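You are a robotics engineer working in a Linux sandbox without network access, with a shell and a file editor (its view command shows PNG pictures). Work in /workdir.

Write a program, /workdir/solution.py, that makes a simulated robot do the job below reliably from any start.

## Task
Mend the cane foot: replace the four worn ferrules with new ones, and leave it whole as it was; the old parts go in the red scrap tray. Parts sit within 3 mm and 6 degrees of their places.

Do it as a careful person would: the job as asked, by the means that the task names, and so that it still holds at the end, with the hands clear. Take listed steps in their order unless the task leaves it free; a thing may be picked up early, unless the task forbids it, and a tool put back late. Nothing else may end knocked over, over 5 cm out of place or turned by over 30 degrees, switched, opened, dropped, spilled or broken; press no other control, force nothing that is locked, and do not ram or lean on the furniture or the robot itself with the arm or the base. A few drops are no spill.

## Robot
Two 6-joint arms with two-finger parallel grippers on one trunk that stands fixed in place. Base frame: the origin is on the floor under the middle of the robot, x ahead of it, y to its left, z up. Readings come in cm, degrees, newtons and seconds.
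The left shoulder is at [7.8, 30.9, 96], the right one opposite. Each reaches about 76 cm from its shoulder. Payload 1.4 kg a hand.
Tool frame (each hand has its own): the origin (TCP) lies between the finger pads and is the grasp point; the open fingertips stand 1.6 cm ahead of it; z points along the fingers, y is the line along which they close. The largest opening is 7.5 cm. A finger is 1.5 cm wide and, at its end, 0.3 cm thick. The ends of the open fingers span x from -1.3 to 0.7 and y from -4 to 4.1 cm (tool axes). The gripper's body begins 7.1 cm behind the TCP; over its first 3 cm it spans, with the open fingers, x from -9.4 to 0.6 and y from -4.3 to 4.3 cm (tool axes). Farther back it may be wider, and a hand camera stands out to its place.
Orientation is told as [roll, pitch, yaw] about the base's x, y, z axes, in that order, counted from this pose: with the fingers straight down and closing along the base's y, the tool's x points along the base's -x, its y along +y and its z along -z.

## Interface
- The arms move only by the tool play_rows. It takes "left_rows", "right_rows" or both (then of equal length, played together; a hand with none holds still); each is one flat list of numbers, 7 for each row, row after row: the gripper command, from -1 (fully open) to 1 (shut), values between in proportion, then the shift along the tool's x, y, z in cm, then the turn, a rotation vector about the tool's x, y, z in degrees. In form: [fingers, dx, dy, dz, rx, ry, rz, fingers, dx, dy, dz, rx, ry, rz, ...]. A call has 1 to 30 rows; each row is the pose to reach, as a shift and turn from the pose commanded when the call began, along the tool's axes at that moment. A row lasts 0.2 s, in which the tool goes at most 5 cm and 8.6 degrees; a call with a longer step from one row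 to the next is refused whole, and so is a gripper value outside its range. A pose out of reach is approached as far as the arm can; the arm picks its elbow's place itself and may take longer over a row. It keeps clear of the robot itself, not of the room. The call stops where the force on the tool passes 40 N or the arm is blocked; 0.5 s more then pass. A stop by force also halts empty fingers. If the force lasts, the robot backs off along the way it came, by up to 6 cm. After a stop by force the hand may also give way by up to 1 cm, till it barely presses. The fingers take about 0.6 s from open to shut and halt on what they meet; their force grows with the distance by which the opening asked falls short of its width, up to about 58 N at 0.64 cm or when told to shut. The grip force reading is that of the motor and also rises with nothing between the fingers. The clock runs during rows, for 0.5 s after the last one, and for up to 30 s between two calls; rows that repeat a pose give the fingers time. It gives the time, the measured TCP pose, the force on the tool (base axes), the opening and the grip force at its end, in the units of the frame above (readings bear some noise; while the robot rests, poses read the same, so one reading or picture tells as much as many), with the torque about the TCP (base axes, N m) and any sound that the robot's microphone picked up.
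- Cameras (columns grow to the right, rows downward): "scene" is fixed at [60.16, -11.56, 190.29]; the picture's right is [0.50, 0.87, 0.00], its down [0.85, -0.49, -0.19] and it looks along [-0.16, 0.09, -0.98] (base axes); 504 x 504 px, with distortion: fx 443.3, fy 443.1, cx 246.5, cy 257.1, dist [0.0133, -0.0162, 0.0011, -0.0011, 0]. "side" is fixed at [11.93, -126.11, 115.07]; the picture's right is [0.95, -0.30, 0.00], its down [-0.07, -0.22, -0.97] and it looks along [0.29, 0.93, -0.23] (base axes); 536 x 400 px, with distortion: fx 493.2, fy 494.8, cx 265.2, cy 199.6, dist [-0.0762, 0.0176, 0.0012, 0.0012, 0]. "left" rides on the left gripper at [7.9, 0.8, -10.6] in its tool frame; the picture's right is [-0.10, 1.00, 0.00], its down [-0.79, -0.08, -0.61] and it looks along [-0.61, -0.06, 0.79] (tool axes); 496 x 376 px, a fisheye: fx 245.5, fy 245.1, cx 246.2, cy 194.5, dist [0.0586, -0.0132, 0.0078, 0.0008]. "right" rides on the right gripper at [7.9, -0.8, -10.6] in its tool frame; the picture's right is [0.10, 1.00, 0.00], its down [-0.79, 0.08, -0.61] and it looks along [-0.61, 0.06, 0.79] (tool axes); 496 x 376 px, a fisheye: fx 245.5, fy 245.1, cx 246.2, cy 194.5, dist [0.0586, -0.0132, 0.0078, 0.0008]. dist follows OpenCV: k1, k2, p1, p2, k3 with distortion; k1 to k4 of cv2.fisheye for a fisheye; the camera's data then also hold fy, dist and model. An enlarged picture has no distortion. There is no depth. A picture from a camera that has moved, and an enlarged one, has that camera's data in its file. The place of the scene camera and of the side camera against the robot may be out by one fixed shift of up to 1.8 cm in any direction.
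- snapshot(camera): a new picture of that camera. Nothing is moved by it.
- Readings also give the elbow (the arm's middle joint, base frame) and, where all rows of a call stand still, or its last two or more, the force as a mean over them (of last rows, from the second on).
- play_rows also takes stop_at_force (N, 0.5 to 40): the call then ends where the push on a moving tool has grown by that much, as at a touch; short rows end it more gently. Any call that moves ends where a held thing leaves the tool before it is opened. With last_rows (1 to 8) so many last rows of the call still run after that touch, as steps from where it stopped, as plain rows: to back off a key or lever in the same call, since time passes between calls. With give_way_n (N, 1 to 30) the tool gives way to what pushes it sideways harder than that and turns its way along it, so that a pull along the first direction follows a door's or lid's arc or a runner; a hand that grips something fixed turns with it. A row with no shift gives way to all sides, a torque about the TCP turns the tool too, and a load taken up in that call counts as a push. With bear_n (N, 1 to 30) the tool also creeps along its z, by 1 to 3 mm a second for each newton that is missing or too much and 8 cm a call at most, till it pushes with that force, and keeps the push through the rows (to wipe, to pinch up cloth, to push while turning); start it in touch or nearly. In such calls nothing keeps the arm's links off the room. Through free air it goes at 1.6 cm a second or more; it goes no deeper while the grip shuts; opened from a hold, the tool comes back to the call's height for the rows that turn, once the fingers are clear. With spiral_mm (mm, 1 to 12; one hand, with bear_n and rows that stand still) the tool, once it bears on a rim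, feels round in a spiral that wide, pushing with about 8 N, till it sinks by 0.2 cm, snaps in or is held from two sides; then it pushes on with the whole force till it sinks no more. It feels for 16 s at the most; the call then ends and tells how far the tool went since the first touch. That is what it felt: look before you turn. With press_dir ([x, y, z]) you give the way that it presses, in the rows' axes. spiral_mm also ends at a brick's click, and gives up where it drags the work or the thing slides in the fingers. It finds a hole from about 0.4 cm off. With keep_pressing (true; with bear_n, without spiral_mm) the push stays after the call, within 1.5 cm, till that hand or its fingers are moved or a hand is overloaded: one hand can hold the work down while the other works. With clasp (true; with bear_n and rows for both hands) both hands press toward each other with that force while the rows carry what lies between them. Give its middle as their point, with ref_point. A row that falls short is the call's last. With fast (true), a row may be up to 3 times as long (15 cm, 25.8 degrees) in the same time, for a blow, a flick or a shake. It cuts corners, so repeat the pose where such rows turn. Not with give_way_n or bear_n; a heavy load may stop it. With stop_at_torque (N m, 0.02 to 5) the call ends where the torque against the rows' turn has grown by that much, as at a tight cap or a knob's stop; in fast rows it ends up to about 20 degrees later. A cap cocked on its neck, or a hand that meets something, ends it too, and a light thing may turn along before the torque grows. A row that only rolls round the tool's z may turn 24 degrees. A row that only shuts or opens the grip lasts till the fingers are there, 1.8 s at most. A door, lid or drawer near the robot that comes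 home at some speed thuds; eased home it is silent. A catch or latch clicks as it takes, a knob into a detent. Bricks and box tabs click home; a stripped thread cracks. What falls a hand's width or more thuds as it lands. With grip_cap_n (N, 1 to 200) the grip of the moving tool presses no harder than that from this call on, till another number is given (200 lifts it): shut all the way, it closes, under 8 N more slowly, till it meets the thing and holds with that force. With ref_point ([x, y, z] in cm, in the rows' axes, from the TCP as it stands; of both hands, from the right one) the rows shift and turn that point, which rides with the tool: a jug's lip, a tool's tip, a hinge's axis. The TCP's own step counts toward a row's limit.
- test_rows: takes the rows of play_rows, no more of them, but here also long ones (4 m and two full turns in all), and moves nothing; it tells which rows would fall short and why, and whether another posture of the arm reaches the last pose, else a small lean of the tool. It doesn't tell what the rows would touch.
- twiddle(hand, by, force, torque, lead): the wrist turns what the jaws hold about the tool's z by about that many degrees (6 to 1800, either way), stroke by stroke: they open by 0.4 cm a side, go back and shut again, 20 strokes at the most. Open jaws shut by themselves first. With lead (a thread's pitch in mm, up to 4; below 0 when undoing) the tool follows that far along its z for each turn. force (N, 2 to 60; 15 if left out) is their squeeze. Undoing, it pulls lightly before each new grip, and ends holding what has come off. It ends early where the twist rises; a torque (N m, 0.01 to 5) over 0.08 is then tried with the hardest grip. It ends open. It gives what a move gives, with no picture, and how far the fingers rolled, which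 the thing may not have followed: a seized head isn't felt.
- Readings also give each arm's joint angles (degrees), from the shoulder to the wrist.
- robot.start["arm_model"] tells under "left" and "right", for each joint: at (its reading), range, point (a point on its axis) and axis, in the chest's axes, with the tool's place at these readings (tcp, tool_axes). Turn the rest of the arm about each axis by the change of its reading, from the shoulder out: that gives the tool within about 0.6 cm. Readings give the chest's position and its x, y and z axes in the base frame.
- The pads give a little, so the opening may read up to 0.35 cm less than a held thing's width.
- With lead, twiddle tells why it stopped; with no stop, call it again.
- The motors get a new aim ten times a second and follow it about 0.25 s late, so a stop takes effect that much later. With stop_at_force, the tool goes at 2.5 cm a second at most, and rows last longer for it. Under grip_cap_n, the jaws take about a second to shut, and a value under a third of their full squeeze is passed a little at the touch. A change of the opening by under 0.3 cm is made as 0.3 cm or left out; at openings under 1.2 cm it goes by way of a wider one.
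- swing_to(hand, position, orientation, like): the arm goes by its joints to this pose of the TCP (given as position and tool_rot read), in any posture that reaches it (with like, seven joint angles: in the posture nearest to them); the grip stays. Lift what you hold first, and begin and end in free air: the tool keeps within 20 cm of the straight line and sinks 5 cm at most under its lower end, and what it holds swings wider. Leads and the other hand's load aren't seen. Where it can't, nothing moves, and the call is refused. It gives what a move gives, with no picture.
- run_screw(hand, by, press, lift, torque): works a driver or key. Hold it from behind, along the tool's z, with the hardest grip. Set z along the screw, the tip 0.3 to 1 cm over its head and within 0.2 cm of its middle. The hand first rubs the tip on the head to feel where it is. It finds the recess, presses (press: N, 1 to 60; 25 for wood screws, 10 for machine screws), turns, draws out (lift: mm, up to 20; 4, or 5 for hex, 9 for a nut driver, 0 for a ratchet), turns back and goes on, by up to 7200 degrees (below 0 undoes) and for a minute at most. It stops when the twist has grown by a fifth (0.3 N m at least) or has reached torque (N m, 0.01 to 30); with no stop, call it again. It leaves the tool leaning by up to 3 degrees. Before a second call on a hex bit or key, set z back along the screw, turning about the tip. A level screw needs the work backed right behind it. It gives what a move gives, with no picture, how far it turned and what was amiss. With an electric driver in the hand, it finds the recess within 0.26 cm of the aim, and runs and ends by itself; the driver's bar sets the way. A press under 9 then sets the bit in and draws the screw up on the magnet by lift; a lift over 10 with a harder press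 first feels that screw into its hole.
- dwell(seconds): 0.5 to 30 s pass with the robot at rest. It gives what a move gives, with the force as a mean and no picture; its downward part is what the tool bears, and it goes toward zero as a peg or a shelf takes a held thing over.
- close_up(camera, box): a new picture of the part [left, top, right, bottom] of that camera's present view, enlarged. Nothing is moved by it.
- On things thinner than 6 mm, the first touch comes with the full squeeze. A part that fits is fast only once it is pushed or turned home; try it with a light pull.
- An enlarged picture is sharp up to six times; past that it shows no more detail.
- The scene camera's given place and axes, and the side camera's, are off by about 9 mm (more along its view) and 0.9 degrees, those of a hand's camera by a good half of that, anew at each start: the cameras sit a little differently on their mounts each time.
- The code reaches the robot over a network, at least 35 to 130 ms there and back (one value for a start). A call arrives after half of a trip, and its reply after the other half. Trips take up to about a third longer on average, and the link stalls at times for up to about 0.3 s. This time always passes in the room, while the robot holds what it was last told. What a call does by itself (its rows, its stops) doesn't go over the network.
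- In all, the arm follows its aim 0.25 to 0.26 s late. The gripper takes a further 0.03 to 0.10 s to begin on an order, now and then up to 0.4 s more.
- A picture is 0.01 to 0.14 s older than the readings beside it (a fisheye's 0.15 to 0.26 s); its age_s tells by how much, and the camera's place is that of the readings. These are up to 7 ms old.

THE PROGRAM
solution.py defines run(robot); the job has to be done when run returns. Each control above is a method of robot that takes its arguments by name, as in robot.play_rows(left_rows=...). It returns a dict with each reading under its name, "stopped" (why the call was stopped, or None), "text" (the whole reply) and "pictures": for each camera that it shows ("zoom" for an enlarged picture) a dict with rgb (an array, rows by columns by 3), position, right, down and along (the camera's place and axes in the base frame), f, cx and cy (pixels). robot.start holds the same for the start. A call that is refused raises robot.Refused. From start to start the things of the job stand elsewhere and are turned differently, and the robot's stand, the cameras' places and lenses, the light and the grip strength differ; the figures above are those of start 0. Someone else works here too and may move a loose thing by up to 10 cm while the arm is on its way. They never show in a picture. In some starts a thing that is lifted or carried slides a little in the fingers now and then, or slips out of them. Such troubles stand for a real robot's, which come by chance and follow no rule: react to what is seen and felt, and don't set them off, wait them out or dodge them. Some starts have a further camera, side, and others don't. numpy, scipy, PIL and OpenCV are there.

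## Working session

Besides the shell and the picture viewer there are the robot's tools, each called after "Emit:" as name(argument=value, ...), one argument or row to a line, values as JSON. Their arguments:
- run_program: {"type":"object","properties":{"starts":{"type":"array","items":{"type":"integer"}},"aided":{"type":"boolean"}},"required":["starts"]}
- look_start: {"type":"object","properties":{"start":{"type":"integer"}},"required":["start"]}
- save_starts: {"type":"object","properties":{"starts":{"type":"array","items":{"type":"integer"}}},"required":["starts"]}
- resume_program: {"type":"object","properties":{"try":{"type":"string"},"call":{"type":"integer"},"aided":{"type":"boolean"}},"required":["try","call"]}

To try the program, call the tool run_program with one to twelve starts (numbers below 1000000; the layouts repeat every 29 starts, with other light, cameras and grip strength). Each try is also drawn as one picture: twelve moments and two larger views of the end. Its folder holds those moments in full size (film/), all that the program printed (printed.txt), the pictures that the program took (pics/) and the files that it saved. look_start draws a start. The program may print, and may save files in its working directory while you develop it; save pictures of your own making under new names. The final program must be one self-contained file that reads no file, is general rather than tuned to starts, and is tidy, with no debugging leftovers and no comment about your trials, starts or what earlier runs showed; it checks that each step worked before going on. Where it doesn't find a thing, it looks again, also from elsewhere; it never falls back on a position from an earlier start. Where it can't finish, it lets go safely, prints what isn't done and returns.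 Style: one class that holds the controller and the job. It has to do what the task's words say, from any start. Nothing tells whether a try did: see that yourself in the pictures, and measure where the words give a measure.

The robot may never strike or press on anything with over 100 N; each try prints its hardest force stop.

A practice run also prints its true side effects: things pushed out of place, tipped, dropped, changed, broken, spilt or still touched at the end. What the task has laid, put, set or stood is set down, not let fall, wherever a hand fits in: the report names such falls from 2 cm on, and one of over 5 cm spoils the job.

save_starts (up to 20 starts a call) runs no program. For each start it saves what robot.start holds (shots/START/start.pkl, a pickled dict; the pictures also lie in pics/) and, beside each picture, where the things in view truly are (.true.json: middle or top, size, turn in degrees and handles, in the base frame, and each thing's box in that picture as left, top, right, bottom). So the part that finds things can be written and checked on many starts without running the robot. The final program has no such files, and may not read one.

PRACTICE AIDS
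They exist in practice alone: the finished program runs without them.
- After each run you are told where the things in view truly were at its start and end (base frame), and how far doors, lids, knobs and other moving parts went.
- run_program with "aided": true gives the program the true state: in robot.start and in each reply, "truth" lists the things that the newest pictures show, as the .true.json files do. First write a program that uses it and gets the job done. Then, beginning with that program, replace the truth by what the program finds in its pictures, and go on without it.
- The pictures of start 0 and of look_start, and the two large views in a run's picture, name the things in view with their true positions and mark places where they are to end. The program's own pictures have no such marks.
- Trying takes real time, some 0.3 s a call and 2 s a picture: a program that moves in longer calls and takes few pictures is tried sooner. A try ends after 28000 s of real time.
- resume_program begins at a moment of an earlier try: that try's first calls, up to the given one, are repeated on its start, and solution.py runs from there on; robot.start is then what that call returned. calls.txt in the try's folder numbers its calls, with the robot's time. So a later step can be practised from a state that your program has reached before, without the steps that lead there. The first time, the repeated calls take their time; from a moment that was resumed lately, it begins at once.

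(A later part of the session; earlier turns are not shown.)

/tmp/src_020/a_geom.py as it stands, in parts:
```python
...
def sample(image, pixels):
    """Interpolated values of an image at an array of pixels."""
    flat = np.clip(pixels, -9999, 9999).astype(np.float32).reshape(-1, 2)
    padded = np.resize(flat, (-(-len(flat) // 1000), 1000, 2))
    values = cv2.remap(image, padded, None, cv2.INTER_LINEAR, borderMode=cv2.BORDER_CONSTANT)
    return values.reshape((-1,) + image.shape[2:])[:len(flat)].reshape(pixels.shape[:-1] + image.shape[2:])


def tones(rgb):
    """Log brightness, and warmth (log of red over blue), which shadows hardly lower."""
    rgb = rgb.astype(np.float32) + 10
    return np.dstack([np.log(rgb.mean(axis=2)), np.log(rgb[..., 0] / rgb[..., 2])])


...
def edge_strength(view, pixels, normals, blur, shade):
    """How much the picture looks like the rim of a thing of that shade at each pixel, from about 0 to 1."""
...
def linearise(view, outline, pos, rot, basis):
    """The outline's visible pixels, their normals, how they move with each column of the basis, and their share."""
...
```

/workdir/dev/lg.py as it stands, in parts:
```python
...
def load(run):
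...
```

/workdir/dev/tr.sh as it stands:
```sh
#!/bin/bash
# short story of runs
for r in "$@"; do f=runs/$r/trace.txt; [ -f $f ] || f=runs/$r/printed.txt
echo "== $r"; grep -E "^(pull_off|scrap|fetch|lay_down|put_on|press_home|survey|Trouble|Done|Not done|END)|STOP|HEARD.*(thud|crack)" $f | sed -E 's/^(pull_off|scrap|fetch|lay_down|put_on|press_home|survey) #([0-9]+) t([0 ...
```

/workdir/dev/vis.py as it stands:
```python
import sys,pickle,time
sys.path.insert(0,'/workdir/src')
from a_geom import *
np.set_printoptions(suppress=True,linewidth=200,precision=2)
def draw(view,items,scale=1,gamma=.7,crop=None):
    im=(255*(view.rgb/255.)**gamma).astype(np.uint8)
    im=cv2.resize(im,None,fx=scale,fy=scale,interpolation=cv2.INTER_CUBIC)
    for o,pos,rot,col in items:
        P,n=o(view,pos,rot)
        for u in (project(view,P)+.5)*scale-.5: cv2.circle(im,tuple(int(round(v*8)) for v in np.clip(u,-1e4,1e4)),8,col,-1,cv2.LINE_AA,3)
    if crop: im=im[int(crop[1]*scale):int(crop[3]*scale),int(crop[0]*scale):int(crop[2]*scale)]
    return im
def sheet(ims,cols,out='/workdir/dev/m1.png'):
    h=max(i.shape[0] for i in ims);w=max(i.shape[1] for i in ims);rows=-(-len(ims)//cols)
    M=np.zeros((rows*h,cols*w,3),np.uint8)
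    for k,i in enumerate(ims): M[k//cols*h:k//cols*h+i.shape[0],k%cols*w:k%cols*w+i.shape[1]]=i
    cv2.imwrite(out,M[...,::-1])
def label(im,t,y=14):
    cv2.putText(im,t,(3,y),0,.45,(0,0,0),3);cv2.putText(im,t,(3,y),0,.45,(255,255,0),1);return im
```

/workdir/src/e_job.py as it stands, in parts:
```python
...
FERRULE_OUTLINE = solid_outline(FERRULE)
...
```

Emit:
run_program(
  starts=[15,5,6,7,8,10,13,14,17,19,22,23],
  aided=true,
)

```text
start 15: the program ran to its end; ended at 444 s after 233 calls; force stops 0; side effects: none; picture: runs/025_start15/film.png
truly, at the start (base frame, cm): new ferrule middle [29.6, 39.7, 75.4], turned 131.0 degrees; new ferrule middle [13.0, 64.7, 75.4], turned 92.0 degrees; new ferrule middle [36.7, 22.4, 75.4], turned -140.0 degrees; new ferrule middle [26.6, 25.9, 75.4], turned -136.0 degrees; worn ferrule middle [40.3, 12.7, 84.4], turned -45.0 degrees; worn ferrule middle [48.8, 21.2, 84.4], turned -45.0 degrees; worn ferrule middle [52.3, 0.7, 84.4], turned -45.0 degrees; worn ferrule middle [60.8, 9.2, 84.4], turned -45.0 degrees; red scrap tray top [68.9, -1.1, 74.4], turned -45.0 degrees; peg board middle [12.7, 50.9, 75.3], turned -45.0 degrees; cane leaflet middle [61.2, 51.7, 87.3], turned -25.0 degrees; scrap tray middle [68.9, -1.1, 75.7], turned -45.0 degrees
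truly, at the end (base frame, cm): new ferrule middle [48.8, 21.2, 84.4], turned -180.0 degrees; new ferrule middle [52.3, 0.7, 84.4], turned 177.0 degrees; new ferrule middle [40.3, 12.7, 84.4], turned 179.0 degrees; new ferrule middle [60.8, 9.2, 84.4], turned 153.0 degrees; worn ferrule middle [64.3, -1.6, 75.8], turned -53.0 degrees; worn ferrule middle [60.8, -3.8, 78.1], turned 83.0 degrees; worn ferrule middle [63.8, -4.5, 75.8], turned -90.0 degrees; worn ferrule middle [64.6, -6.9, 76.4], turned -19.0 degrees; red scrap tray top [70.1, -1.3, 74.4], turned -42.0 degrees; peg board middle [12.7, 50.9, 75.3], turned -45.0 degrees
Trouble: the left arm was stopped in row 24 (left hand): the arm was b; END calls 233 t 443 cpu 69 wall 935

start 5: the program ran to its end; ended at 592 s after 282 calls; force stops 0; side effects: none; picture: runs/025_start5/film.png
truly, at the start (base frame, cm): new ferrule middle [61.1, 38.4, 75.4], turned -115.0 degrees; new ferrule middle [42.4, 20.1, 75.4], turned 160.0 degrees; new ferrule middle [49.3, 30.5, 75.4], turned -10.0 degrees; new ferrule middle [49.2, 17.6, 75.4], turned -150.0 degrees; worn ferrule middle [42.5, -4.5, 84.4], turned -90.0 degrees; worn ferrule middle [54.5, -4.5, 84.4], turned -90.0 degrees; worn ferrule middle [42.5, -21.5, 84.4], turned -90.0 degrees; worn ferrule middle [54.5, -21.5, 84.4], turned -90.0 degrees; red scrap tray top [53.0, -34.5, 74.4], turned -90.0 degrees; peg board middle [50.0, 42.0, 75.3], turned -90.0 degrees; scrap tray middle [53.0, -34.5, 75.7], turned -90.0 degrees
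truly, at the end (base frame, cm): new ferrule middle [54.5, -4.5, 84.4], turned -119.0 degrees; new ferrule middle [42.5, -4.5, 84.4], turned -114.0 degrees; new ferrule middle [54.5, -21.5, 84.4], turned -152.0 degrees; new ferrule middle [42.5, -21.5, 84.4], turned -171.0 degrees; worn ferrule middle [58.3, -31.6, 76.4], turned -89.0 degrees; worn ferrule middle [47.2, -37.1, 76.4], turned -87.0 degrees; worn ferrule middle [46.0, -31.7, 76.4], turned -90.0 degrees; worn ferrule middle [54.3, -34.6, 76.4], turned -92.0 degrees; red scrap tray top [53.0, -34.5, 74.4], turned -90.0 degrees; peg board middle [50.0, 42.0, 75.3], turned -90.0 degrees; scrap tray middle [53.0, -34.5, 75.7], turned -90.0 degrees
Trouble: a ferrule has shifted in the fingers; END calls 282 t 591 cpu 58 wall 1162

start 6: the program ran to its end; ended at 616 s after 294 calls; force stops 0; side effects: none; picture: runs/025_start6/film.png
truly, at the start (base frame, cm): new ferrule middle [49.3, 43.7, 75.4], turned -47.0 degrees; new ferrule middle [49.0, 36.2, 75.4], turned -82.0 degrees; new ferrule middle [51.8, 0.0, 75.4], turned -128.0 degrees; new ferrule middle [49.7, 23.7, 75.4], turned -102.0 degrees; worn ferrule middle [42.5, -14.5, 84.4], turned -90.0 degrees; worn ferrule middle [54.5, -14.5, 84.4], turned -90.0 degrees; worn ferrule middle [42.5, -31.5, 84.4], turned -90.0 degrees; worn ferrule middle [54.5, -31.5, 84.4], turned -90.0 degrees; red scrap tray top [61.7, -37.8, 74.4], turned 1.0 degrees; peg board middle [58.9, 31.6, 75.3], turned -97.0 degrees
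truly, at the end (base frame, cm): new ferrule middle [54.5, -14.5, 84.4], turned -175.0 degrees; new ferrule middle [54.5, -31.5, 84.4], turned 12.0 degrees; new ferrule middle [42.5, -31.5, 84.4], turned -159.0 degrees; new ferrule middle [42.5, -14.5, 84.4], turned 174.0 degrees; worn ferrule middle [66.0, -32.8, 76.4], turned -89.0 degrees; worn ferrule middle [64.2, -43.8, 76.4], turned -86.0 degrees; worn ferrule middle [63.8, -38.1, 76.4], turned -91.0 degrees; worn ferrule middle [57.9, -42.2, 76.4], turned -85.0 degrees; red scrap tray top [62.2, -37.8, 74.4], turned 1.0 degrees
Trouble: a ferrule has shifted in the fingers; END calls 294 t 616 cpu 65 wall 1178

start 7: the program ran to its end; ended at 567 s after 272 calls; force stops 1, the hardest at 42 N; side effects: none; picture: runs/025_start7/film.png
truly, at the start (base frame, cm): new ferrule middle [41.9, 22.7, 75.4], turned 72.0 degrees; new ferrule middle [40.2, 34.6, 75.4], turned 163.0 degrees; new ferrule middle [60.0, 16.1, 75.4], turned -49.0 degrees; new ferrule middle [53.0, 1.6, 75.4], turned -106.0 degrees; worn ferrule middle [42.5, -14.5, 84.4], turned -90.0 degrees; worn ferrule middle [54.5, -14.5, 84.4], turned -90.0 degrees; worn ferrule middle [42.5, -31.5, 84.4], turned -90.0 degrees; worn ferrule middle [54.5, -31.5, 84.4], turned -90.0 degrees; red scrap tray top [53.0, -44.5, 74.4], turned -90.0 degrees; peg board middle [50.0, 32.0, 75.3], turned -90.0 degrees; scrap tray middle [53.0, -44.5, 75.7], turned -90.0 degrees
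truly, at the end (base frame, cm): new ferrule middle [54.5, -31.5, 84.4], turned -152.0 degrees; new ferrule middle [54.5, -14.5, 84.4], turned -134.0 degrees; new ferrule middle [42.5, -14.5, 84.4], turned -115.0 degrees; new ferrule middle [42.5, -31.5, 84.4], turned 134.0 degrees; worn ferrule middle [45.8, -47.7, 76.4], turned -84.0 degrees; worn ferrule middle [59.1, -41.6, 76.4], turned -83.0 degrees; worn ferrule middle [55.4, -45.4, 76.4], turned -92.0 degrees; worn ferrule middle [50.6, -43.4, 76.4], turned -92.0 degrees; red scrap tray top [53.2, -44.5, 74.4], turned -90.0 degrees; peg board middle [50.0, 32.0, 75.3], turned -90.0 degrees; scrap tray middle [53.2, -44.5, 75.7], turned -90.0 degrees
Trouble: a ferrule has shifted in the fingers; END calls 272 t 565 cpu 57 wall 1092

start 8: the program ran to its end; ended at 496 s after 238 calls; force stops 0; side effects: none; picture: runs/025_start8/film.png
truly, at the start (base frame, cm): new ferrule middle [49.3, 19.0, 75.4], turned 87.0 degrees; new ferrule middle [60.9, 11.4, 75.4], turned 102.0 degrees; new ferrule middle [59.8, 38.5, 75.4], turned 158.0 degrees; new ferrule middle [44.2, 2.9, 75.4], turned 116.0 degrees; worn ferrule middle [42.5, -14.5, 84.4], turned -90.0 degrees; worn ferrule middle [54.5, -14.5, 84.4], turned -90.0 degrees; worn ferrule middle [42.5, -31.5, 84.4], turned -90.0 degrees; worn ferrule middle [54.5, -31.5, 84.4], turned -90.0 degrees; red scrap tray top [53.0, -44.5, 74.4], turned -90.0 degrees; peg board middle [50.0, 32.0, 75.3], turned -90.0 degrees; scrap tray middle [53.0, -44.5, 75.7], turned -90.0 degrees
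truly, at the end (base frame, cm): new ferrule middle [54.5, -31.5, 84.4], turned 174.0 degrees; new ferrule middle [42.5, -14.5, 84.4], turned -135.0 degrees; new ferrule middle [54.5, -14.5, 84.4], turned -133.0 degrees; new ferrule middle [42.5, -31.5, 84.4], turned -171.0 degrees; worn ferrule middle [47.5, -46.5, 76.4], turned -96.0 degrees; worn ferrule middle [57.8, -42.6, 76.4], turned -90.0 degrees; worn ferrule middle [46.9, -40.6, 76.4], turned -89.0 degrees; worn ferrule middle [52.9, -41.4, 76.4], turned -90.0 degrees; red scrap tray top [53.1, -44.5, 74.4], turned -90.0 degrees; peg board middle [50.0, 32.0, 75.3], turned -90.0 degrees; scrap tray middle [53.1, -44.5, 75.7], turned -90.0 degrees
END calls 238 t 494 cpu 48 wall 1000

start 10: the program ran to its end; ended at 509 s after 244 calls; force stops 0; side effects: none; picture: runs/025_start10/film.png
truly, at the start (base frame, cm): new ferrule middle [41.3, 26.4, 75.4], turned -121.0 degrees; new ferrule middle [55.5, 27.6, 75.4], turned -180.0 degrees; new ferrule middle [59.8, 45.7, 75.4], turned 66.0 degrees; new ferrule middle [54.9, 11.9, 75.4], turned 84.0 degrees; worn ferrule middle [42.5, -9.5, 84.4], turned -90.0 degrees; worn ferrule middle [54.5, -9.5, 84.4], turned -90.0 degrees; worn ferrule middle [42.5, -26.5, 84.4], turned -90.0 degrees; worn ferrule middle [54.5, -26.5, 84.4], turned -90.0 degrees; red scrap tray top [55.7, -33.0, 74.4], turned -79.0 degrees; peg board middle [50.2, 40.9, 75.3], turned -108.0 degrees; scrap tray middle [55.7, -33.0, 75.7], turned -79.0 degrees
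truly, at the end (base frame, cm): new ferrule middle [42.5, -9.5, 84.4], turned 178.0 degrees; new ferrule middle [54.5, -26.5, 84.4], turned 170.0 degrees; new ferrule middle [54.5, -9.5, 84.4], turned 141.0 degrees; new ferrule middle [42.5, -26.5, 84.4], turned -98.0 degrees; worn ferrule middle [53.1, -29.8, 76.4], turned -70.0 degrees; worn ferrule middle [55.4, -36.0, 76.4], turned -93.0 degrees; worn ferrule middle [50.5, -34.4, 76.4], turned -92.0 degrees; worn ferrule middle [60.6, -33.4, 76.4], turned -93.0 degrees; red scrap tray top [56.3, -33.0, 74.4], turned -79.0 degrees; peg board middle [50.2, 40.9, 75.3], turned -108.0 degrees; scrap tray middle [56.3, -33.0, 75.7], turned -79.0 degrees
END calls 244 t 508 cpu 60 wall 998

start 13: the program ran to its end; ended at 512 s after 244 calls; force stops 0; side effects: none; picture: runs/025_start13/film.png
truly, at the start (base frame, cm): new ferrule middle [51.1, 3.0, 75.4], turned -137.0 degrees; new ferrule middle [53.8, 22.7, 75.4], turned 117.0 degrees; new ferrule middle [45.4, 25.7, 75.4], turned 58.0 degrees; new ferrule middle [61.4, 5.5, 75.4], turned 8.0 degrees; worn ferrule middle [42.5, -14.5, 84.4], turned -90.0 degrees; worn ferrule middle [54.5, -14.5, 84.4], turned -90.0 degrees; worn ferrule middle [42.5, -31.5, 84.4], turned -90.0 degrees; worn ferrule middle [54.5, -31.5, 84.4], turned -90.0 degrees; red scrap tray top [56.5, -39.1, 74.4], turned -45.0 degrees; peg board middle [49.2, 34.5, 75.3], turned -81.0 degrees; scrap tray middle [56.5, -39.1, 75.7], turned -45.0 degrees
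truly, at the end (base frame, cm): new ferrule middle [42.5, -31.5, 84.4], turned 171.0 degrees; new ferrule middle [54.5, -31.5, 84.4], turned 137.0 degrees; new ferrule middle [54.5, -14.5, 84.4], turned -121.0 degrees; new ferrule middle [42.5, -14.5, 84.4], turned -169.0 degrees; worn ferrule middle [55.7, -36.9, 76.4], turned -58.0 degrees; worn ferrule middle [59.7, -40.2, 76.4], turned -87.0 degrees; worn ferrule middle [50.0, -40.3, 76.4], turned -88.0 degrees; worn ferrule middle [55.5, -42.5, 76.4], turned -88.0 degrees; red scrap tray top [56.6, -39.1, 74.4], turned -45.0 degrees; peg board middle [49.2, 34.5, 75.3], turned -81.0 degrees
END calls 244 t 510 cpu 50 wall 959

start 14: the program ran to its end; ended at 1066 s after 470 calls; force stops 0; side effects: none; picture: runs/025_start14/film.png
truly, at the start (base frame, cm): new ferrule middle [47.8, 7.5, 75.4], turned -103.0 degrees; new ferrule middle [61.6, 36.4, 75.4], turned 140.0 degrees; new ferrule middle [45.8, 2.0, 75.4], turned -75.0 degrees; new ferrule middle [44.3, 20.2, 75.4], turned 70.0 degrees; worn ferrule middle [42.5, -14.5, 84.4], turned -90.0 degrees; worn ferrule middle [54.5, -14.5, 84.4], turned -90.0 degrees; worn ferrule middle [42.5, -31.5, 84.4], turned -90.0 degrees; worn ferrule middle [54.5, -31.5, 84.4], turned -90.0 degrees; red scrap tray top [53.0, -44.5, 74.4], turned -90.0 degrees; peg board middle [50.0, 32.0, 75.3], turned -90.0 degrees
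truly, at the end (base frame, cm): new ferrule middle [50.4, -10.0, 75.4], turned 6.0 degrees; new ferrule middle [61.6, 36.4, 75.4], turned 140.0 degrees; new ferrule middle [42.5, -31.5, 84.4], turned 171.0 degrees; new ferrule middle [44.3, 20.2, 75.4], turned 70.0 degrees; worn ferrule middle [48.5, -47.4, 76.4], turned -96.0 degrees; worn ferrule middle [59.4, -41.5, 76.4], turned -97.0 degrees; worn ferrule middle [47.6, -41.2, 76.4], turned -88.0 degrees; worn ferrule middle [55.0, -45.2, 76.4], turned -91.0 degrees; red scrap tray top [53.1, -44.5, 74.4], turned -90.0 degrees; peg board middle [50.0, 32.0, 75.3], turned -90.0 degrees; scrap tray middle [53.1, -44.5, 75.7], turned -90.0 degrees
; Trouble: the ferrule in the hand is not to be seen; Trouble: the ferrule in the hand is not to be seen; Trouble: the ferrule in the hand is not to be seen; Trouble: the ferrule in the hand is not to be seen; Trouble: the ferrule in the hand is not to be seen; Trouble: the ferrule in the hand is not to be seen; Not done: 3 new ferrules are not fitted, 0 worn ones not scrapped.; END calls 470 t 1066 cpu 162 wall 2001

start 17: the program ran to its end; ended at 540 s after 267 calls; force stops 0; side effects: none; picture: runs/025_start17/film.png
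truly, at the start (base frame, cm): new ferrule middle [52.8, 45.1, 75.4], turned 165.0 degrees; new ferrule middle [51.1, 18.7, 75.4], turned 168.0 degrees; new ferrule middle [44.8, 43.2, 75.4], turned 132.0 degrees; new ferrule middle [42.8, 20.9, 75.4], turned 58.0 degrees; worn ferrule middle [42.5, -14.5, 84.4], turned -90.0 degrees; worn ferrule middle [54.5, -14.5, 84.4], turned -90.0 degrees; worn ferrule middle [42.5, -31.5, 84.4], turned -90.0 degrees; worn ferrule middle [54.5, -31.5, 84.4], turned -90.0 degrees; red scrap tray top [59.2, -39.1, 74.4], turned 86.0 degrees; peg board middle [48.9, 32.4, 75.3], turned -70.0 degrees; scrap tray middle [59.2, -39.1, 75.7], turned 86.0 degrees
truly, at the end (base frame, cm): new ferrule middle [54.5, -14.5, 84.4], turned -141.0 degrees; new ferrule middle [42.5, -31.5, 84.4], turned 152.0 degrees; new ferrule middle [54.5, -31.5, 84.4], turned -48.0 degrees; new ferrule middle [42.5, -14.5, 84.4], turned -171.0 degrees; worn ferrule middle [54.4, -34.3, 76.4], turned -66.0 degrees; worn ferrule middle [61.3, -38.5, 76.4], turned -103.0 degrees; worn ferrule middle [52.5, -40.3, 76.4], turned -93.0 degrees; worn ferrule middle [57.3, -40.9, 76.4], turned -94.0 degrees; red scrap tray top [59.3, -39.1, 74.4], turned 86.0 degrees; peg board middle [48.9, 32.4, 75.3], turned -70.0 degrees
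END calls 267 t 539 cpu 56 wall 1026

start 19: the program ran to its end; ended at 494 s after 238 calls; force stops 0; side effects: none; picture: runs/025_start19/film.png
truly, at the start (base frame, cm): new ferrule middle [41.1, 20.4, 75.4], turned 131.0 degrees; new ferrule middle [57.2, 38.0, 75.4], turned 25.0 degrees; new ferrule middle [62.2, 24.9, 75.4], turned 108.0 degrees; new ferrule middle [47.3, 44.2, 75.4], turned 150.0 degrees; worn ferrule middle [42.5, -14.5, 84.4], turned -90.0 degrees; worn ferrule middle [54.5, -14.5, 84.4], turned -90.0 degrees; worn ferrule middle [42.5, -31.5, 84.4], turned -90.0 degrees; worn ferrule middle [54.5, -31.5, 84.4], turned -90.0 degrees; red scrap tray top [53.8, -41.5, 74.4], turned -104.0 degrees; peg board middle [49.2, 32.8, 75.3], turned -86.0 degrees; scrap tray middle [53.8, -41.5, 75.7], turned -104.0 degrees
truly, at the end (base frame, cm): new ferrule middle [42.5, -31.5, 84.4], turned 122.0 degrees; new ferrule middle [54.5, -31.5, 84.4], turned 101.0 degrees; new ferrule middle [42.5, -14.5, 84.4], turned 175.0 degrees; new ferrule middle [54.5, -14.5, 84.4], turned -156.0 degrees; worn ferrule middle [50.9, -35.9, 76.4], turned -79.0 degrees; worn ferrule middle [58.6, -40.8, 76.4], turned -87.0 degrees; worn ferrule middle [47.3, -40.2, 76.4], turned -101.0 degrees; worn ferrule middle [52.5, -40.5, 76.4], turned -85.0 degrees; red scrap tray top [53.8, -41.5, 74.4], turned -104.0 degrees; peg board middle [49.2, 32.8, 75.3], turned -86.0 degrees; scrap tray middle [53.8, -41.5, 75.7], turned -104.0 degrees
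END calls 238 t 493 cpu 47 wall 924

start 22: the program ran to its end; ended at 536 s after 253 calls; force stops 0; side effects: none; picture: runs/025_start22/film.png
truly, at the start (base frame, cm): new ferrule middle [53.6, 18.9, 75.4], turned 125.0 degrees; new ferrule middle [46.8, 42.8, 75.4], turned -105.0 degrees; new ferrule middle [52.9, 9.4, 75.4], turned -150.0 degrees; new ferrule middle [63.0, 24.1, 75.4], turned 59.0 degrees; worn ferrule middle [42.5, -14.5, 84.4], turned -90.0 degrees; worn ferrule middle [54.5, -14.5, 84.4], turned -90.0 degrees; worn ferrule middle [42.5, -31.5, 84.4], turned -90.0 degrees; worn ferrule middle [54.5, -31.5, 84.4], turned -90.0 degrees; red scrap tray top [63.1, -35.6, 74.4], turned -176.0 degrees; peg board middle [50.0, 32.0, 75.3], turned -90.0 degrees
truly, at the end (base frame, cm): new ferrule middle [42.5, -14.5, 84.4], turned -168.0 degrees; new ferrule middle [54.5, -14.5, 84.4], turned -140.0 degrees; new ferrule middle [42.5, -31.5, 84.4], turned 118.0 degrees; new ferrule middle [54.5, -31.5, 84.4], turned 8.0 degrees; worn ferrule middle [62.7, -28.5, 76.4], turned -117.0 degrees; worn ferrule middle [67.0, -31.6, 76.4], turned -83.0 degrees; worn ferrule middle [65.0, -36.4, 76.4], turned -89.0 degrees; worn ferrule middle [59.2, -40.0, 76.4], turned -86.0 degrees; red scrap tray top [63.3, -35.5, 74.4], turned -176.0 degrees; peg board middle [50.0, 32.0, 75.3], turned -90.0 degrees
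Trouble: the right arm was stopped in row 6 (right hand): the held thi; END calls 253 t 535 cpu 55 wall 1037

start 23: the program ran to its end; ended at 526 s after 256 calls; force stops 0; side effects: none; picture: runs/025_start23/film.png
truly, at the start (base frame, cm): new ferrule middle [57.4, 17.1, 75.4], turned 180.0 degrees; new ferrule middle [63.0, 4.0, 75.4], turned -80.0 degrees; new ferrule middle [45.7, 13.7, 75.4], turned -118.0 degrees; new ferrule middle [41.9, 42.7, 75.4], turned 138.0 degrees; worn ferrule middle [42.5, -14.5, 84.4], turned -90.0 degrees; worn ferrule middle [54.5, -14.5, 84.4], turned -90.0 degrees; worn ferrule middle [42.5, -31.5, 84.4], turned -90.0 degrees; worn ferrule middle [54.5, -31.5, 84.4], turned -90.0 degrees; red scrap tray top [53.0, -44.5, 74.4], turned -90.0 degrees; peg board middle [50.0, 32.0, 75.3], turned -90.0 degrees
truly, at the end (base frame, cm): new ferrule middle [54.5, -31.5, 84.4], turned 172.0 degrees; new ferrule middle [42.5, -31.5, 84.4], turned -151.0 degrees; new ferrule middle [42.5, -14.5, 84.4], turned -137.0 degrees; new ferrule middle [54.5, -14.5, 84.4], turned -133.0 degrees; worn ferrule middle [46.1, -45.3, 76.4], turned -92.0 degrees; worn ferrule middle [59.5, -40.7, 76.4], turned -99.0 degrees; worn ferrule middle [47.3, -40.1, 76.4], turned -87.0 degrees; worn ferrule middle [55.0, -44.3, 76.4], turned -93.0 degrees; red scrap tray top [53.3, -44.5, 74.4], turned -90.0 degrees; peg board middle [50.0, 32.0, 75.3], turned -90.0 degrees; scrap tray middle [53.3, -44.5, 75.7], turned -90.0 degrees
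END calls 256 t 524 cpu 52 wall 1022
```

```bash
cd /workdir; dev/tr.sh 025_start15 025_start14 025_start5 025_start6 025_start7 025_start22 | cut -c1-1800
```

```text
== 025_start15
pull#13 scrap#15 pull#25 STOP 27 (left hand): the arm was blocked [] STOP 29 (left hand): the arm was blocked [] scrap#32 pull#42 scrap#44 pull#55 scrap#57 survey#62 fetch#83 put_on#89 press#99 fetch#108 STOP 110 (left hand): the arm was blocked (arm near the robot's body) [] Trouble: the left arm was (left hand): the arm was blocked (arm near the robot's body) survey#112 fetch#132 lay#138 fetch#143 put_on#149 press#159 fetch#168 put_on#175 press#185 fetch#195 put_on#202 press#220 STOP 228 (left hand): the arm was blocked ['heard: snap'] survey#230 Done: four new ferrules are fitted, and the worn ones are in the scrap tray. END calls 233 t 443 cpu 69 wall 935 
== 025_start14
pull#13 scrap#16 pull#26 scrap#28 pull#38 STOP 40 (right hand): the arm was blocked [] STOP 42 (right hand): the arm was blocked [] scrap#45 pull#55 scrap#57 survey#62 fetch#69 lay#75 fetch#79 put_on#86 press#98 fetch#107 lay#114 fetch#118 put_on#125 Trouble: the ferrule in the hand is not to be seen lay#130 survey#135 fetch#142 put_on#148 Trouble: the ferrule in the hand is not to be seen lay#153 survey#158 fetch#165 put_on#171 Trouble: the ferrule in the hand is not to be seen lay#176 survey#181 fetch#188 put_on#194 Trouble: the ferrule in the hand is not to be seen lay#199 survey#204 fetch#211 put_on#217 Trouble: the ferrule in the hand is not to be seen lay#222 survey#227 fetch#234 put_on#240 Trouble: the ferrule in the hand is not to be seen lay#245 survey#250 fetch#257 put_on#264 Trouble: the ferrule in the hand is not to be seen lay#269 survey#274 fetch#281 put_on#287 Trouble: the ferrule in the hand is not to be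 seen lay#295 survey#300 fetch#307 put_on#313 Trouble: the ferrule in the hand is not to be seen lay#318 survey#323 fetch#330 put_on#336 Trouble: the ferrule in the hand is not to be seen lay#341 survey#346 fetch#353 put_on#361 Trouble: the ferrule in the hand is not to be seen lay#366 survey#371 fetch#378 put_on#385 Trouble: the ferrule in the hand is not to be seen lay#390 survey#395 fetch#402 put_on#408 Trouble: the ferrule in the hand is not to be seen lay#413 survey#418 fetch#425 put_on#431 Trouble: the ferrule in the hand is not to be seen lay#440 survey#445 fetch#452 put_on#459 Trouble: the ferrule in the hand is not to be seen lay#464 Not done: 3 new ferrules are not fitted, 0 worn ones not scrapped. END calls 470 t 1066 cpu 162 wall 2001 
== 025_start5
pull#15 scrap#17 pull#28 scrap#31 pull#41 STOP 43 (right hand): the arm was blocked [] STOP 45 (right hand): the arm was blocked ['heard: pop'] scrap#46 pull#56 scrap#58 survey#63 fetch#69 lay#76 fetch#80 put_on#88 press#98 fetch#107 lay#115 fetch#119 put_on#127 press#141 fetch#151 lay#160 fetch#164 put_on#174 Trouble: a ferrule has shifted in the fingers lay#179 survey#184 fetch#189 put_on#195 press#209 fetch#219 lay#228 STOP 231 (left hand): the held thing left the tool [] fetch#233 put_on#243 press#266 STOP 275 (right hand): the arm was blocked [] STOP 277 (right hand): the arm was blocked ['heard: snap'] survey#279 Done: four new ferrules are fitted, and the worn ones are in the scrap tray. END calls 282 t 591 cpu 58 wall 1162 
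== 025_start6
pull#15 STOP 18 (right hand): the arm was blocked ['heard: pop'] scrap#19 pull#30 scrap#32 pull#42 STOP 44 (right hand): the arm was blocked [] STOP 46 (right hand): the arm was blocked [] scrap#49 pull#59 scrap#61 survey#66 fetch#71 lay#79 fetch#83 put_on#90 press#117 fetch#126 lay#135 fetch#139 put_on#147 press#159 fetch#170 lay#178 fetch#182 put_on#190 Trouble: a ferrule has shifted in the fingers lay#211 survey#216 fetch#220 put_on#227 press#240 STOP 250 (right hand): the arm was blocked ['heard: snap'] fetch#252 lay#260 fetch#264 put_on#273 press#283 survey#292 Done: four new ferrules are fitted, and the worn ones are in the scrap tray. END calls 294 t 616 cpu 65 wall 1178 
== 025_start7
pull#15 STOP 18 (right hand): the arm was blocked ['heard: pop'] scrap#19 pull#29 scrap#31 pull#42 scrap#44 pull#54 scrap#56 survey#61 fetch#68 put_on#77 press#89 fetch#103 lay#110 fetch#114 put_on#121 Trouble: a ferrule has shifted in the fingers lay#138 survey#143 fetch#149 put_on#156 press#168 STOP 180 (right hand): the force on the tool passed its limit at 42 N (the readings are from after the stop) ['heard: snap'] fetch#183 lay#190 fetch#194 put_on#202 press#216 fetch#226 lay#234 fetch#238 put_on#246 press#258 survey#269 Done: four new ferrules are fitted, and the worn ones are in the scrap tray. END calls 272 t 565 cpu 57 wall 1092 
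== 025_start22
pull#13 scrap#15 pull#25 scrap#27 pull#37 scrap#39 pull#49 scrap#51 survey#56 fetch#64 lay#71 fetch#75 put_on#84 press#98 fetch#107 lay#114 fetch#118 put_on#125 press#137 fetch#146 lay#154 fetch#158 STOP 167 (right hand): the held thing left the tool [] Trouble: the right arm was (right hand): the held thing left the tool survey#171 fetch#176 put_on#182 press#198 fetch#207 lay#215 fetch#219 put_on#227 press#241 survey#250 Done: four new ferrules are fitted, and the worn ones are in the scrap tray. END calls 253 t 535 cpu 55 wall 1037 
```

View /workdir/runs/025_start15/film.png

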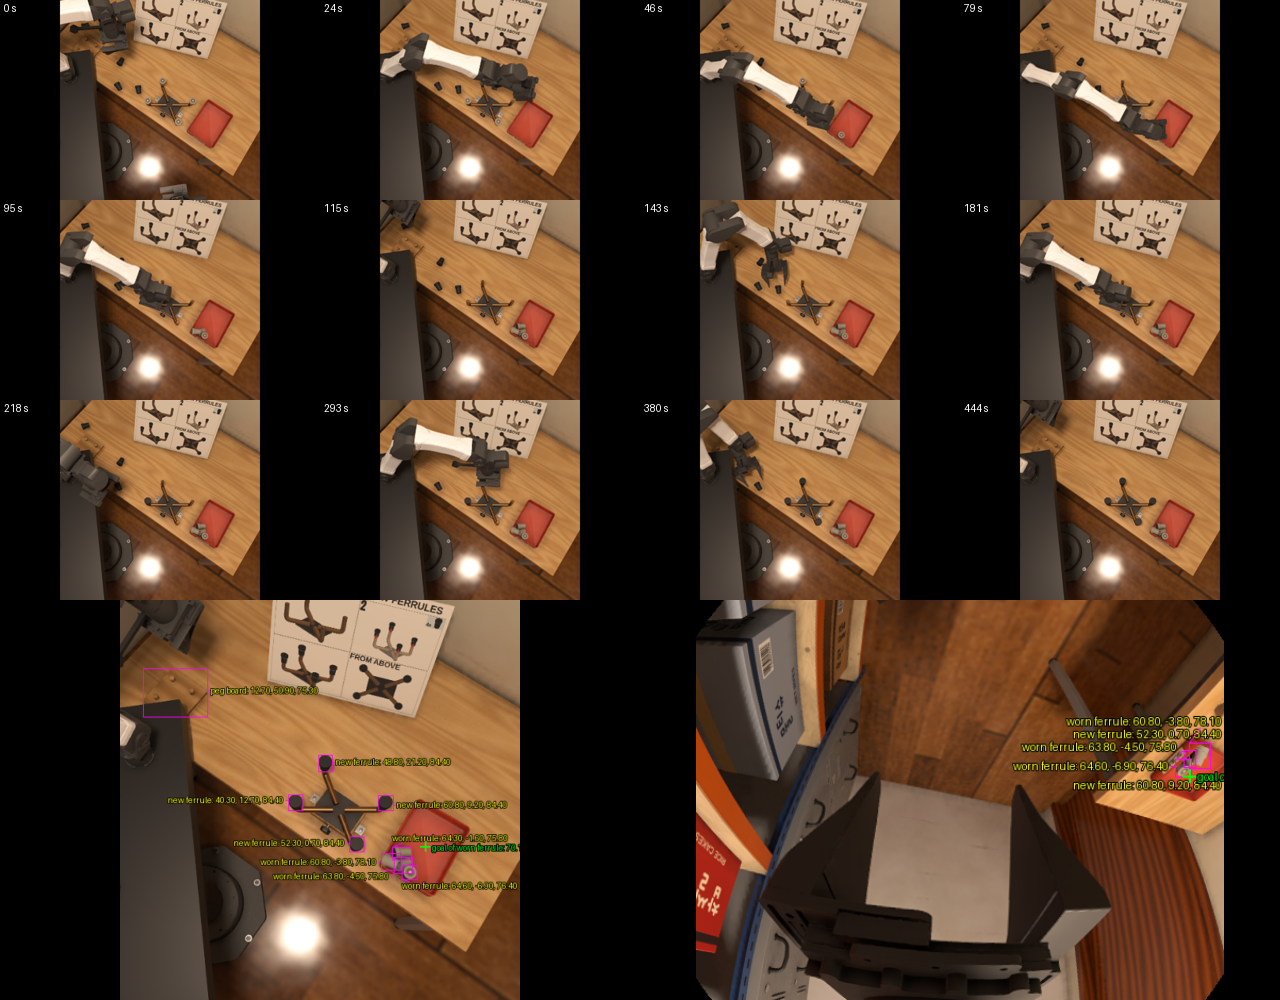

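```bash
cd /workdir; grep -A14 "^put_on #125\|^put_on #148\|^put_on #281\|^put_on #287" runs/025_start14/trace.txt | cut -c1-170; python dev/lg.py 4 330 025_start14 127 -127 150 -150 88 -88 289 -289
```

```text
put_on #125 t246 [ 43.48 -14.46  84.68]
    127 t254 r at [ 42.07 -14.22  91.33] t 49 az 23 miss [-0.23 -0.05 -0.49] F [0.0, 1.5, 3.0] w 2.96
      fit#128 ferrule 0.47 at [ 42.74 -13.8   89.89] d [ 0.06  0.15 -0.05] axis [ 0.02 -0.04  1.  ]
      fit#128 ferrule 0.47 at [ 42.75 -13.8   89.89] d [0.07 0.15 1.15] axis [ 0.01 -0.04  1.  ]
      fit#128 ferrule 0.47 at [ 42.78 -13.78  89.88] d [-0.24  0.03 -0.11] axis [ 0.01 -0.05  1.  ]
      fit#128 ferrule 0.30 at [ 42.66 -13.87  89.76] d [ 0.31  0.22 -0.25] axis [0.22 0.08 0.97]
      fit#128 ferrule 0.19 at [ 43.05 -13.5   89.52] d [-0.26  0.19 -0.65] axis [-0.56 -0.24  0.79]
      fit#128 ferrule 0.32 at [ 41.68 -14.51  90.3 ] d [-0.38 -0.3   0.1 ] axis [0.51 0.26 0.82]
Trouble: the ferrule in the hand is not to be seen
recover #128 t254
lay_down #130 t258 [ 43.48 -14.46  84.68]
    132 t268 r at [49.1  -8.33 79.82] t -32 az 140 miss [ 0.05 -0.13  0.23] F [-6.2, -7.2, 1.9] w 2.96
    133 t269 r at [49.17 -8.03 76.47] t -32 az 140 miss [0.12 0.17 0.08] F [-3.9, -5.6, 1.9] w 2.96 touch
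    135 t272 r at [49.22 -8.11 82.12] t -32 az 140 miss [ 0.02 -0.09 -0.37] F [-0.4, -0.9, -3.6] w 4.15
survey #135 t272
--
put_on #148 t300 [ 43.48 -14.46  84.68]
    150 t308 r at [ 42.12 -14.26  91.51] t 49 az 22 miss [-0.18 -0.09 -0.31] F [0.2, 1.4, 3.0] w 2.93
      fit#151 ferrule 0.38 at [ 43.08 -13.77  90.01] d [ 0.36  0.25 -0.09] axis [ 0.05 -0.    1.  ]
      fit#151 ferrule 0.38 at [ 43.1  -13.76  90.  ] d [0.37 0.26 1.1 ] axis [ 0.04 -0.    1.  ]
      fit#151 ferrule 0.37 at [ 43.01 -13.79  90.07] d [-0.04  0.08 -0.09] axis [-0.04 -0.04  1.  ]
      fit#151 ferrule 0.23 at [ 42.31 -14.35  90.15] d [-0.08 -0.2  -0.02] axis [0.37 0.14 0.92]
      fit#151 ferrule 0.15 at [ 43.15 -13.7   89.73] d [-0.21  0.05 -0.61] axis [-0.59 -0.24  0.77]
      fit#151 ferrule 0.29 at [ 42.14 -14.47  90.35] d [ 0.03 -0.2  -0.01] axis [0.5  0.22 0.84]
Trouble: the ferrule in the hand is not to be seen
recover #151 t308
lay_down #153 t312 [ 43.48 -14.46  84.68]
    155 t322 r at [49.16 -8.18 79.69] t -32 az 140 miss [0.11 0.02 0.1 ] F [-5.8, -6.8, 1.7] w 2.93
    156 t323 r at [49.09 -8.19 76.55] t -32 az 140 miss [0.04 0.01 0.16] F [-1.4, -2.5, 1.7] w 2.93 touch
    158 t326 r at [49.2  -8.08 82.71] t -32 az 140 miss [0.04 0.06 0.16] F [0.9, 0.3, -3.2] w 4.23
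survey #158 t326
--
put_on #287 t629 [ 43.48 -14.46  84.68]
    289 t637 r at [ 42.13 -14.31  91.49] t 44 az 22 miss [-0.2  -0.15 -0.38] F [0.3, 0.8, 2.8] w 3.04
      fit#290 ferrule 0.58 at [ 42.82 -13.94  90.03] d [ 0.12  0.13 -0.01] axis [0.06 0.03 1.  ]
      fit#290 ferrule 0.58 at [ 42.83 -13.94  90.03] d [0.13 0.13 1.19] axis [0.06 0.03 1.  ]
      fit#290 ferrule 0.59 at [ 42.57 -14.09  90.2 ] d [-0.46 -0.16  0.1 ] axis [-0.09 -0.06  0.99]
      fit#290 ferrule 0.58 at [ 42.8  -13.95  90.04] d [ 0.43  0.25 -0.07] axis [0.07 0.04 1.  ]
      fit#290 ferrule 0.40 at [ 42.56 -14.05  90.03] d [-0.77 -0.24 -0.24] axis [-0.43 -0.17  0.89]
      fit#290 ferrule 0.36 at [ 41.94 -14.33  90.45] d [-0.14 -0.    0.16] axis [0.62 0.27 0.73]
      fit#290 rod 0.90 at [ 43.18 -13.92  85.88] d [0.26 0.   0.71] axis [-0.03  0.01  1.  ]
    291 t640 r at [ 42.46 -14.35  89.96] t 48 az 22 miss [ 0.1  -0.03  0.05] F [-0.7, -0.3, 3.7] w 3.07
      fit#292 ferrule 0.44 at [ 43.08 -14.08  88.61] d [-0.17 -0.09  0.07] axis [-0.02  0.01  1.  ]
      fit#292 ferrule 0.44 at [ 43.09 -14.08  88.61] d [-0.16 -0.09  1.26] axis [-0.02  0.01  1.  ]
      fit#292 ferrule 0.45 at [ 43.06 -14.09  88.62] d [-0.51 -0.23 -0.06] axis [-0.03  0.    1.  ]
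      fit#292 ferrule 0.42 at [ 43.09 -14.08  88.61] d [0.18 0.05 0.08] axis [-0.01  0.01  1.  ]
      fit#292 ferrule 0.27 at [ 43.05 -14.09  88.46] d [-0.78 -0.33 -0.47] axis [-0.51 -0.21  0.83]Traceback (most recent call last):
  File "/workdir/dev/lg.py", line 28, in <module>
    else: ims+=show(V,F,[abs(int(a))],size,plain=a[0]=='-')
               ~~~~^^^^^^^^^^^^^^^^^^^^^^^^^^^^^^^^^^^^^^^^
  File "/workdir/dev/lg.py", line 20, in show
    v=V[n];fs=[f for f in F if f.n==n]
      ~^^^
KeyError: 127
```

View /workdir/dev/m1.png

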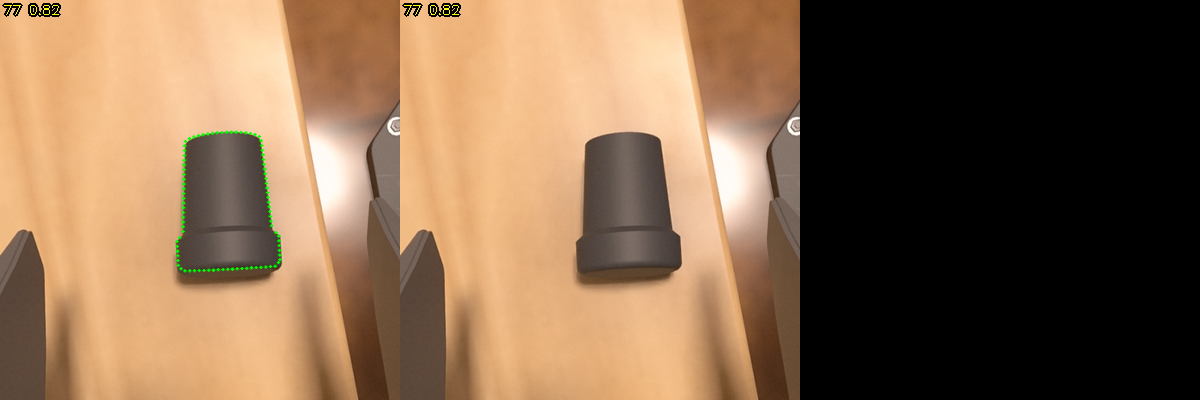

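```bash
cd /workdir; grep -A4 "^put_on #86" runs/025_start14/trace.txt | cut -c1-150; python dev/lg.py 4 330 025_start14 128 -128 151 -151 292 -292 89 -89
```

```text
put_on #86 t160 [ 43.34 -31.46  84.68]
    88 t169 r at [ 42.1  -31.81  91.54] t 49 az 22 miss [-0.3  -0.03 -0.44] F [0.1, 0.5, 2.6] w 2.93
      fit#89 ferrule 0.55 at [ 42.87 -31.36  89.65] d [ 0.17  0.2  -0.5 ] axis [-0.08 -0.1   0.99]
      fit#89 ferrule 0.55 at [ 42.88 -31.36  89.64] d [0.18 0.2  0.69] axis [-0.09 -0.1   0.99]
      fit#89 ferrule 0.56 at [ 42.9  -31.35  89.63] d [-0.14  0.07 -0.57] axis [-0.1  -0.11  0.99]
```

View /workdir/dev/m1.png

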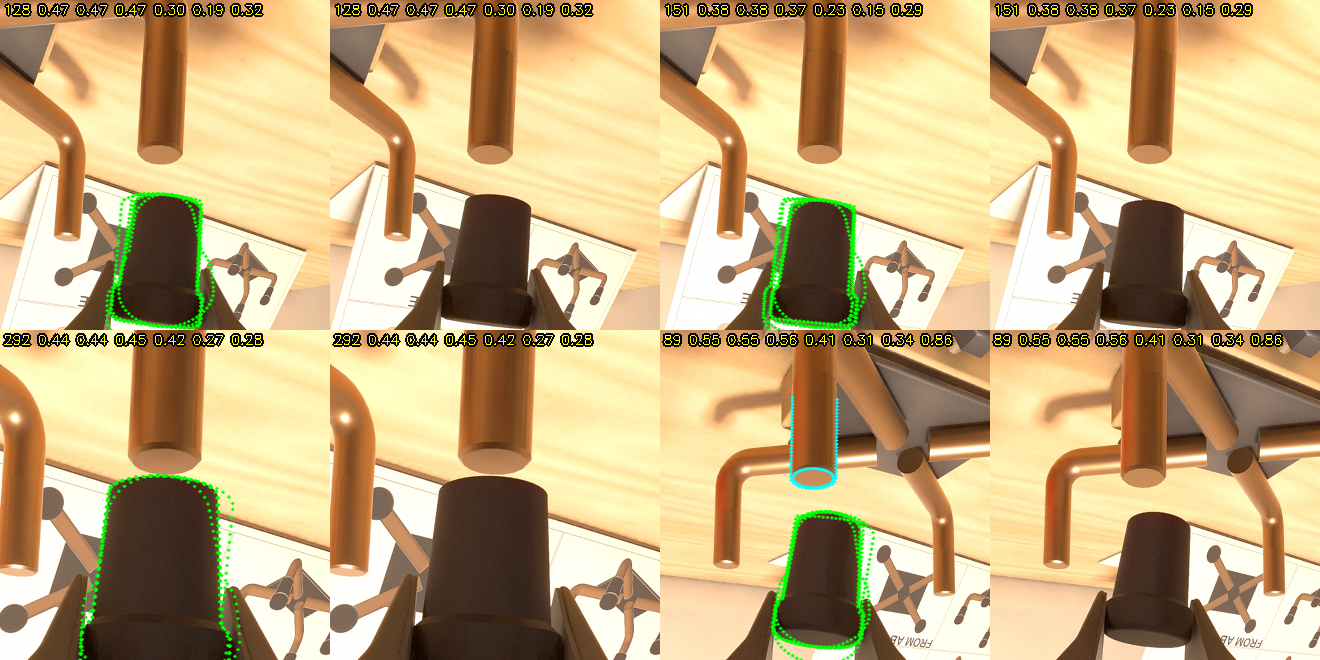

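```bash
cd /workdir; cat > dev/t5.py <<'E'
import sys;sys.path.insert(0,'dev')
from lg import *
np.set_printoptions(suppress=True,precision=2,linewidth=220)
V,F,P=load('025_start14');ims=[]
for n in (128,151,292,89):
    v=V[n];f=[f for f in F if f.n==n][0]
    pix,nor,_,seen=linearise(v,FERRULE_OUTLINE,f.pos,f.rot,np.eye(6))
    s=edge_strength(v,pix,nor,1.4,'black')
    ti,to=sample(tones(v.rgb),pix-5*nor),sample(tones(v.rgb),pix+5*nor)
    print(n,'seen',seen,'mean',s.mean(),'in',np.median(ti,0),'out',np.median(to,0),v.rgb.shape)
    print(s[::3])
    im=v.rgb.copy();im[v.hidden>.5]//=2
    for p,x in zip(pix,s): cv2.circle(im,tuple(int(a) for a in p),2,(int(255*(1-max(x,0))),int(255*max(x,0)),0),-1)
    ims.append(im)
cv2.imwrite('dev/m1.png',np.vstack([np.hstack(ims[:2]),np.hstack(ims[2:])])[...,::-1])
E
python dev/t5.py; grep fingers runs/025_start14/trace.txt
```

```text
128 seen 0.782608695652174 mean 0.46924475 in [3.66 0.85] out [5.39 0.23] (496, 496, 3)
[ 0.78  0.51  0.5   0.61  0.53 -0.2   0.28  0.12  0.02 -0.05  0.4   0.47  0.59  0.68  0.65  0.67  0.52  0.61  0.6   0.57  0.5   0.53  0.5   0.61]
151 seen 0.8602150537634409 mean 0.37659344 in [3.67 0.85] out [5.07 0.45] (496, 496, 3)
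[-0.2   0.48  0.33  0.23  0.48  0.56  0.17  0.16  0.1   0.04 -0.1   0.35  0.22  0.53  0.83  0.7   0.6   0.38  0.6   0.66  0.58  0.55  0.39  0.25  0.48  0.62 -0.2 ]
292 seen 0.6195652173913043 mean 0.43875265 in [3.82 0.82] out [5.37 0.44] (496, 496, 3)
[ 0.41  0.28  0.03 -0.02  0.38  0.26  0.25  0.65  0.78  0.92  0.68  0.32  0.52 -0.2   0.38  0.35  0.37  0.68  0.63]
89 seen 0.8444444444444444 mean 0.554877 in [3.81 0.83] out [5.39 0.5 ] (496, 496, 3)
[ 0.45  0.36  0.32  0.37  0.41  0.55  0.76  0.88  0.41  0.41  0.67  0.56  0.3   0.53  0.64  0.53  0.48 -0.2   0.42  0.46  0.46  0.87  0.88  0.86  0.85  0.74]
      fit#-1 fingers 0.67 at [0.09 0.44 0.06] d [0.09 0.44 0.06] axis [-0.  0.  1.]
      fit#-1 fingers 0.60 at [-0.03  0.38  0.61] d [-0.03  0.38  0.61] axis [ 0. -0.  1.]
```

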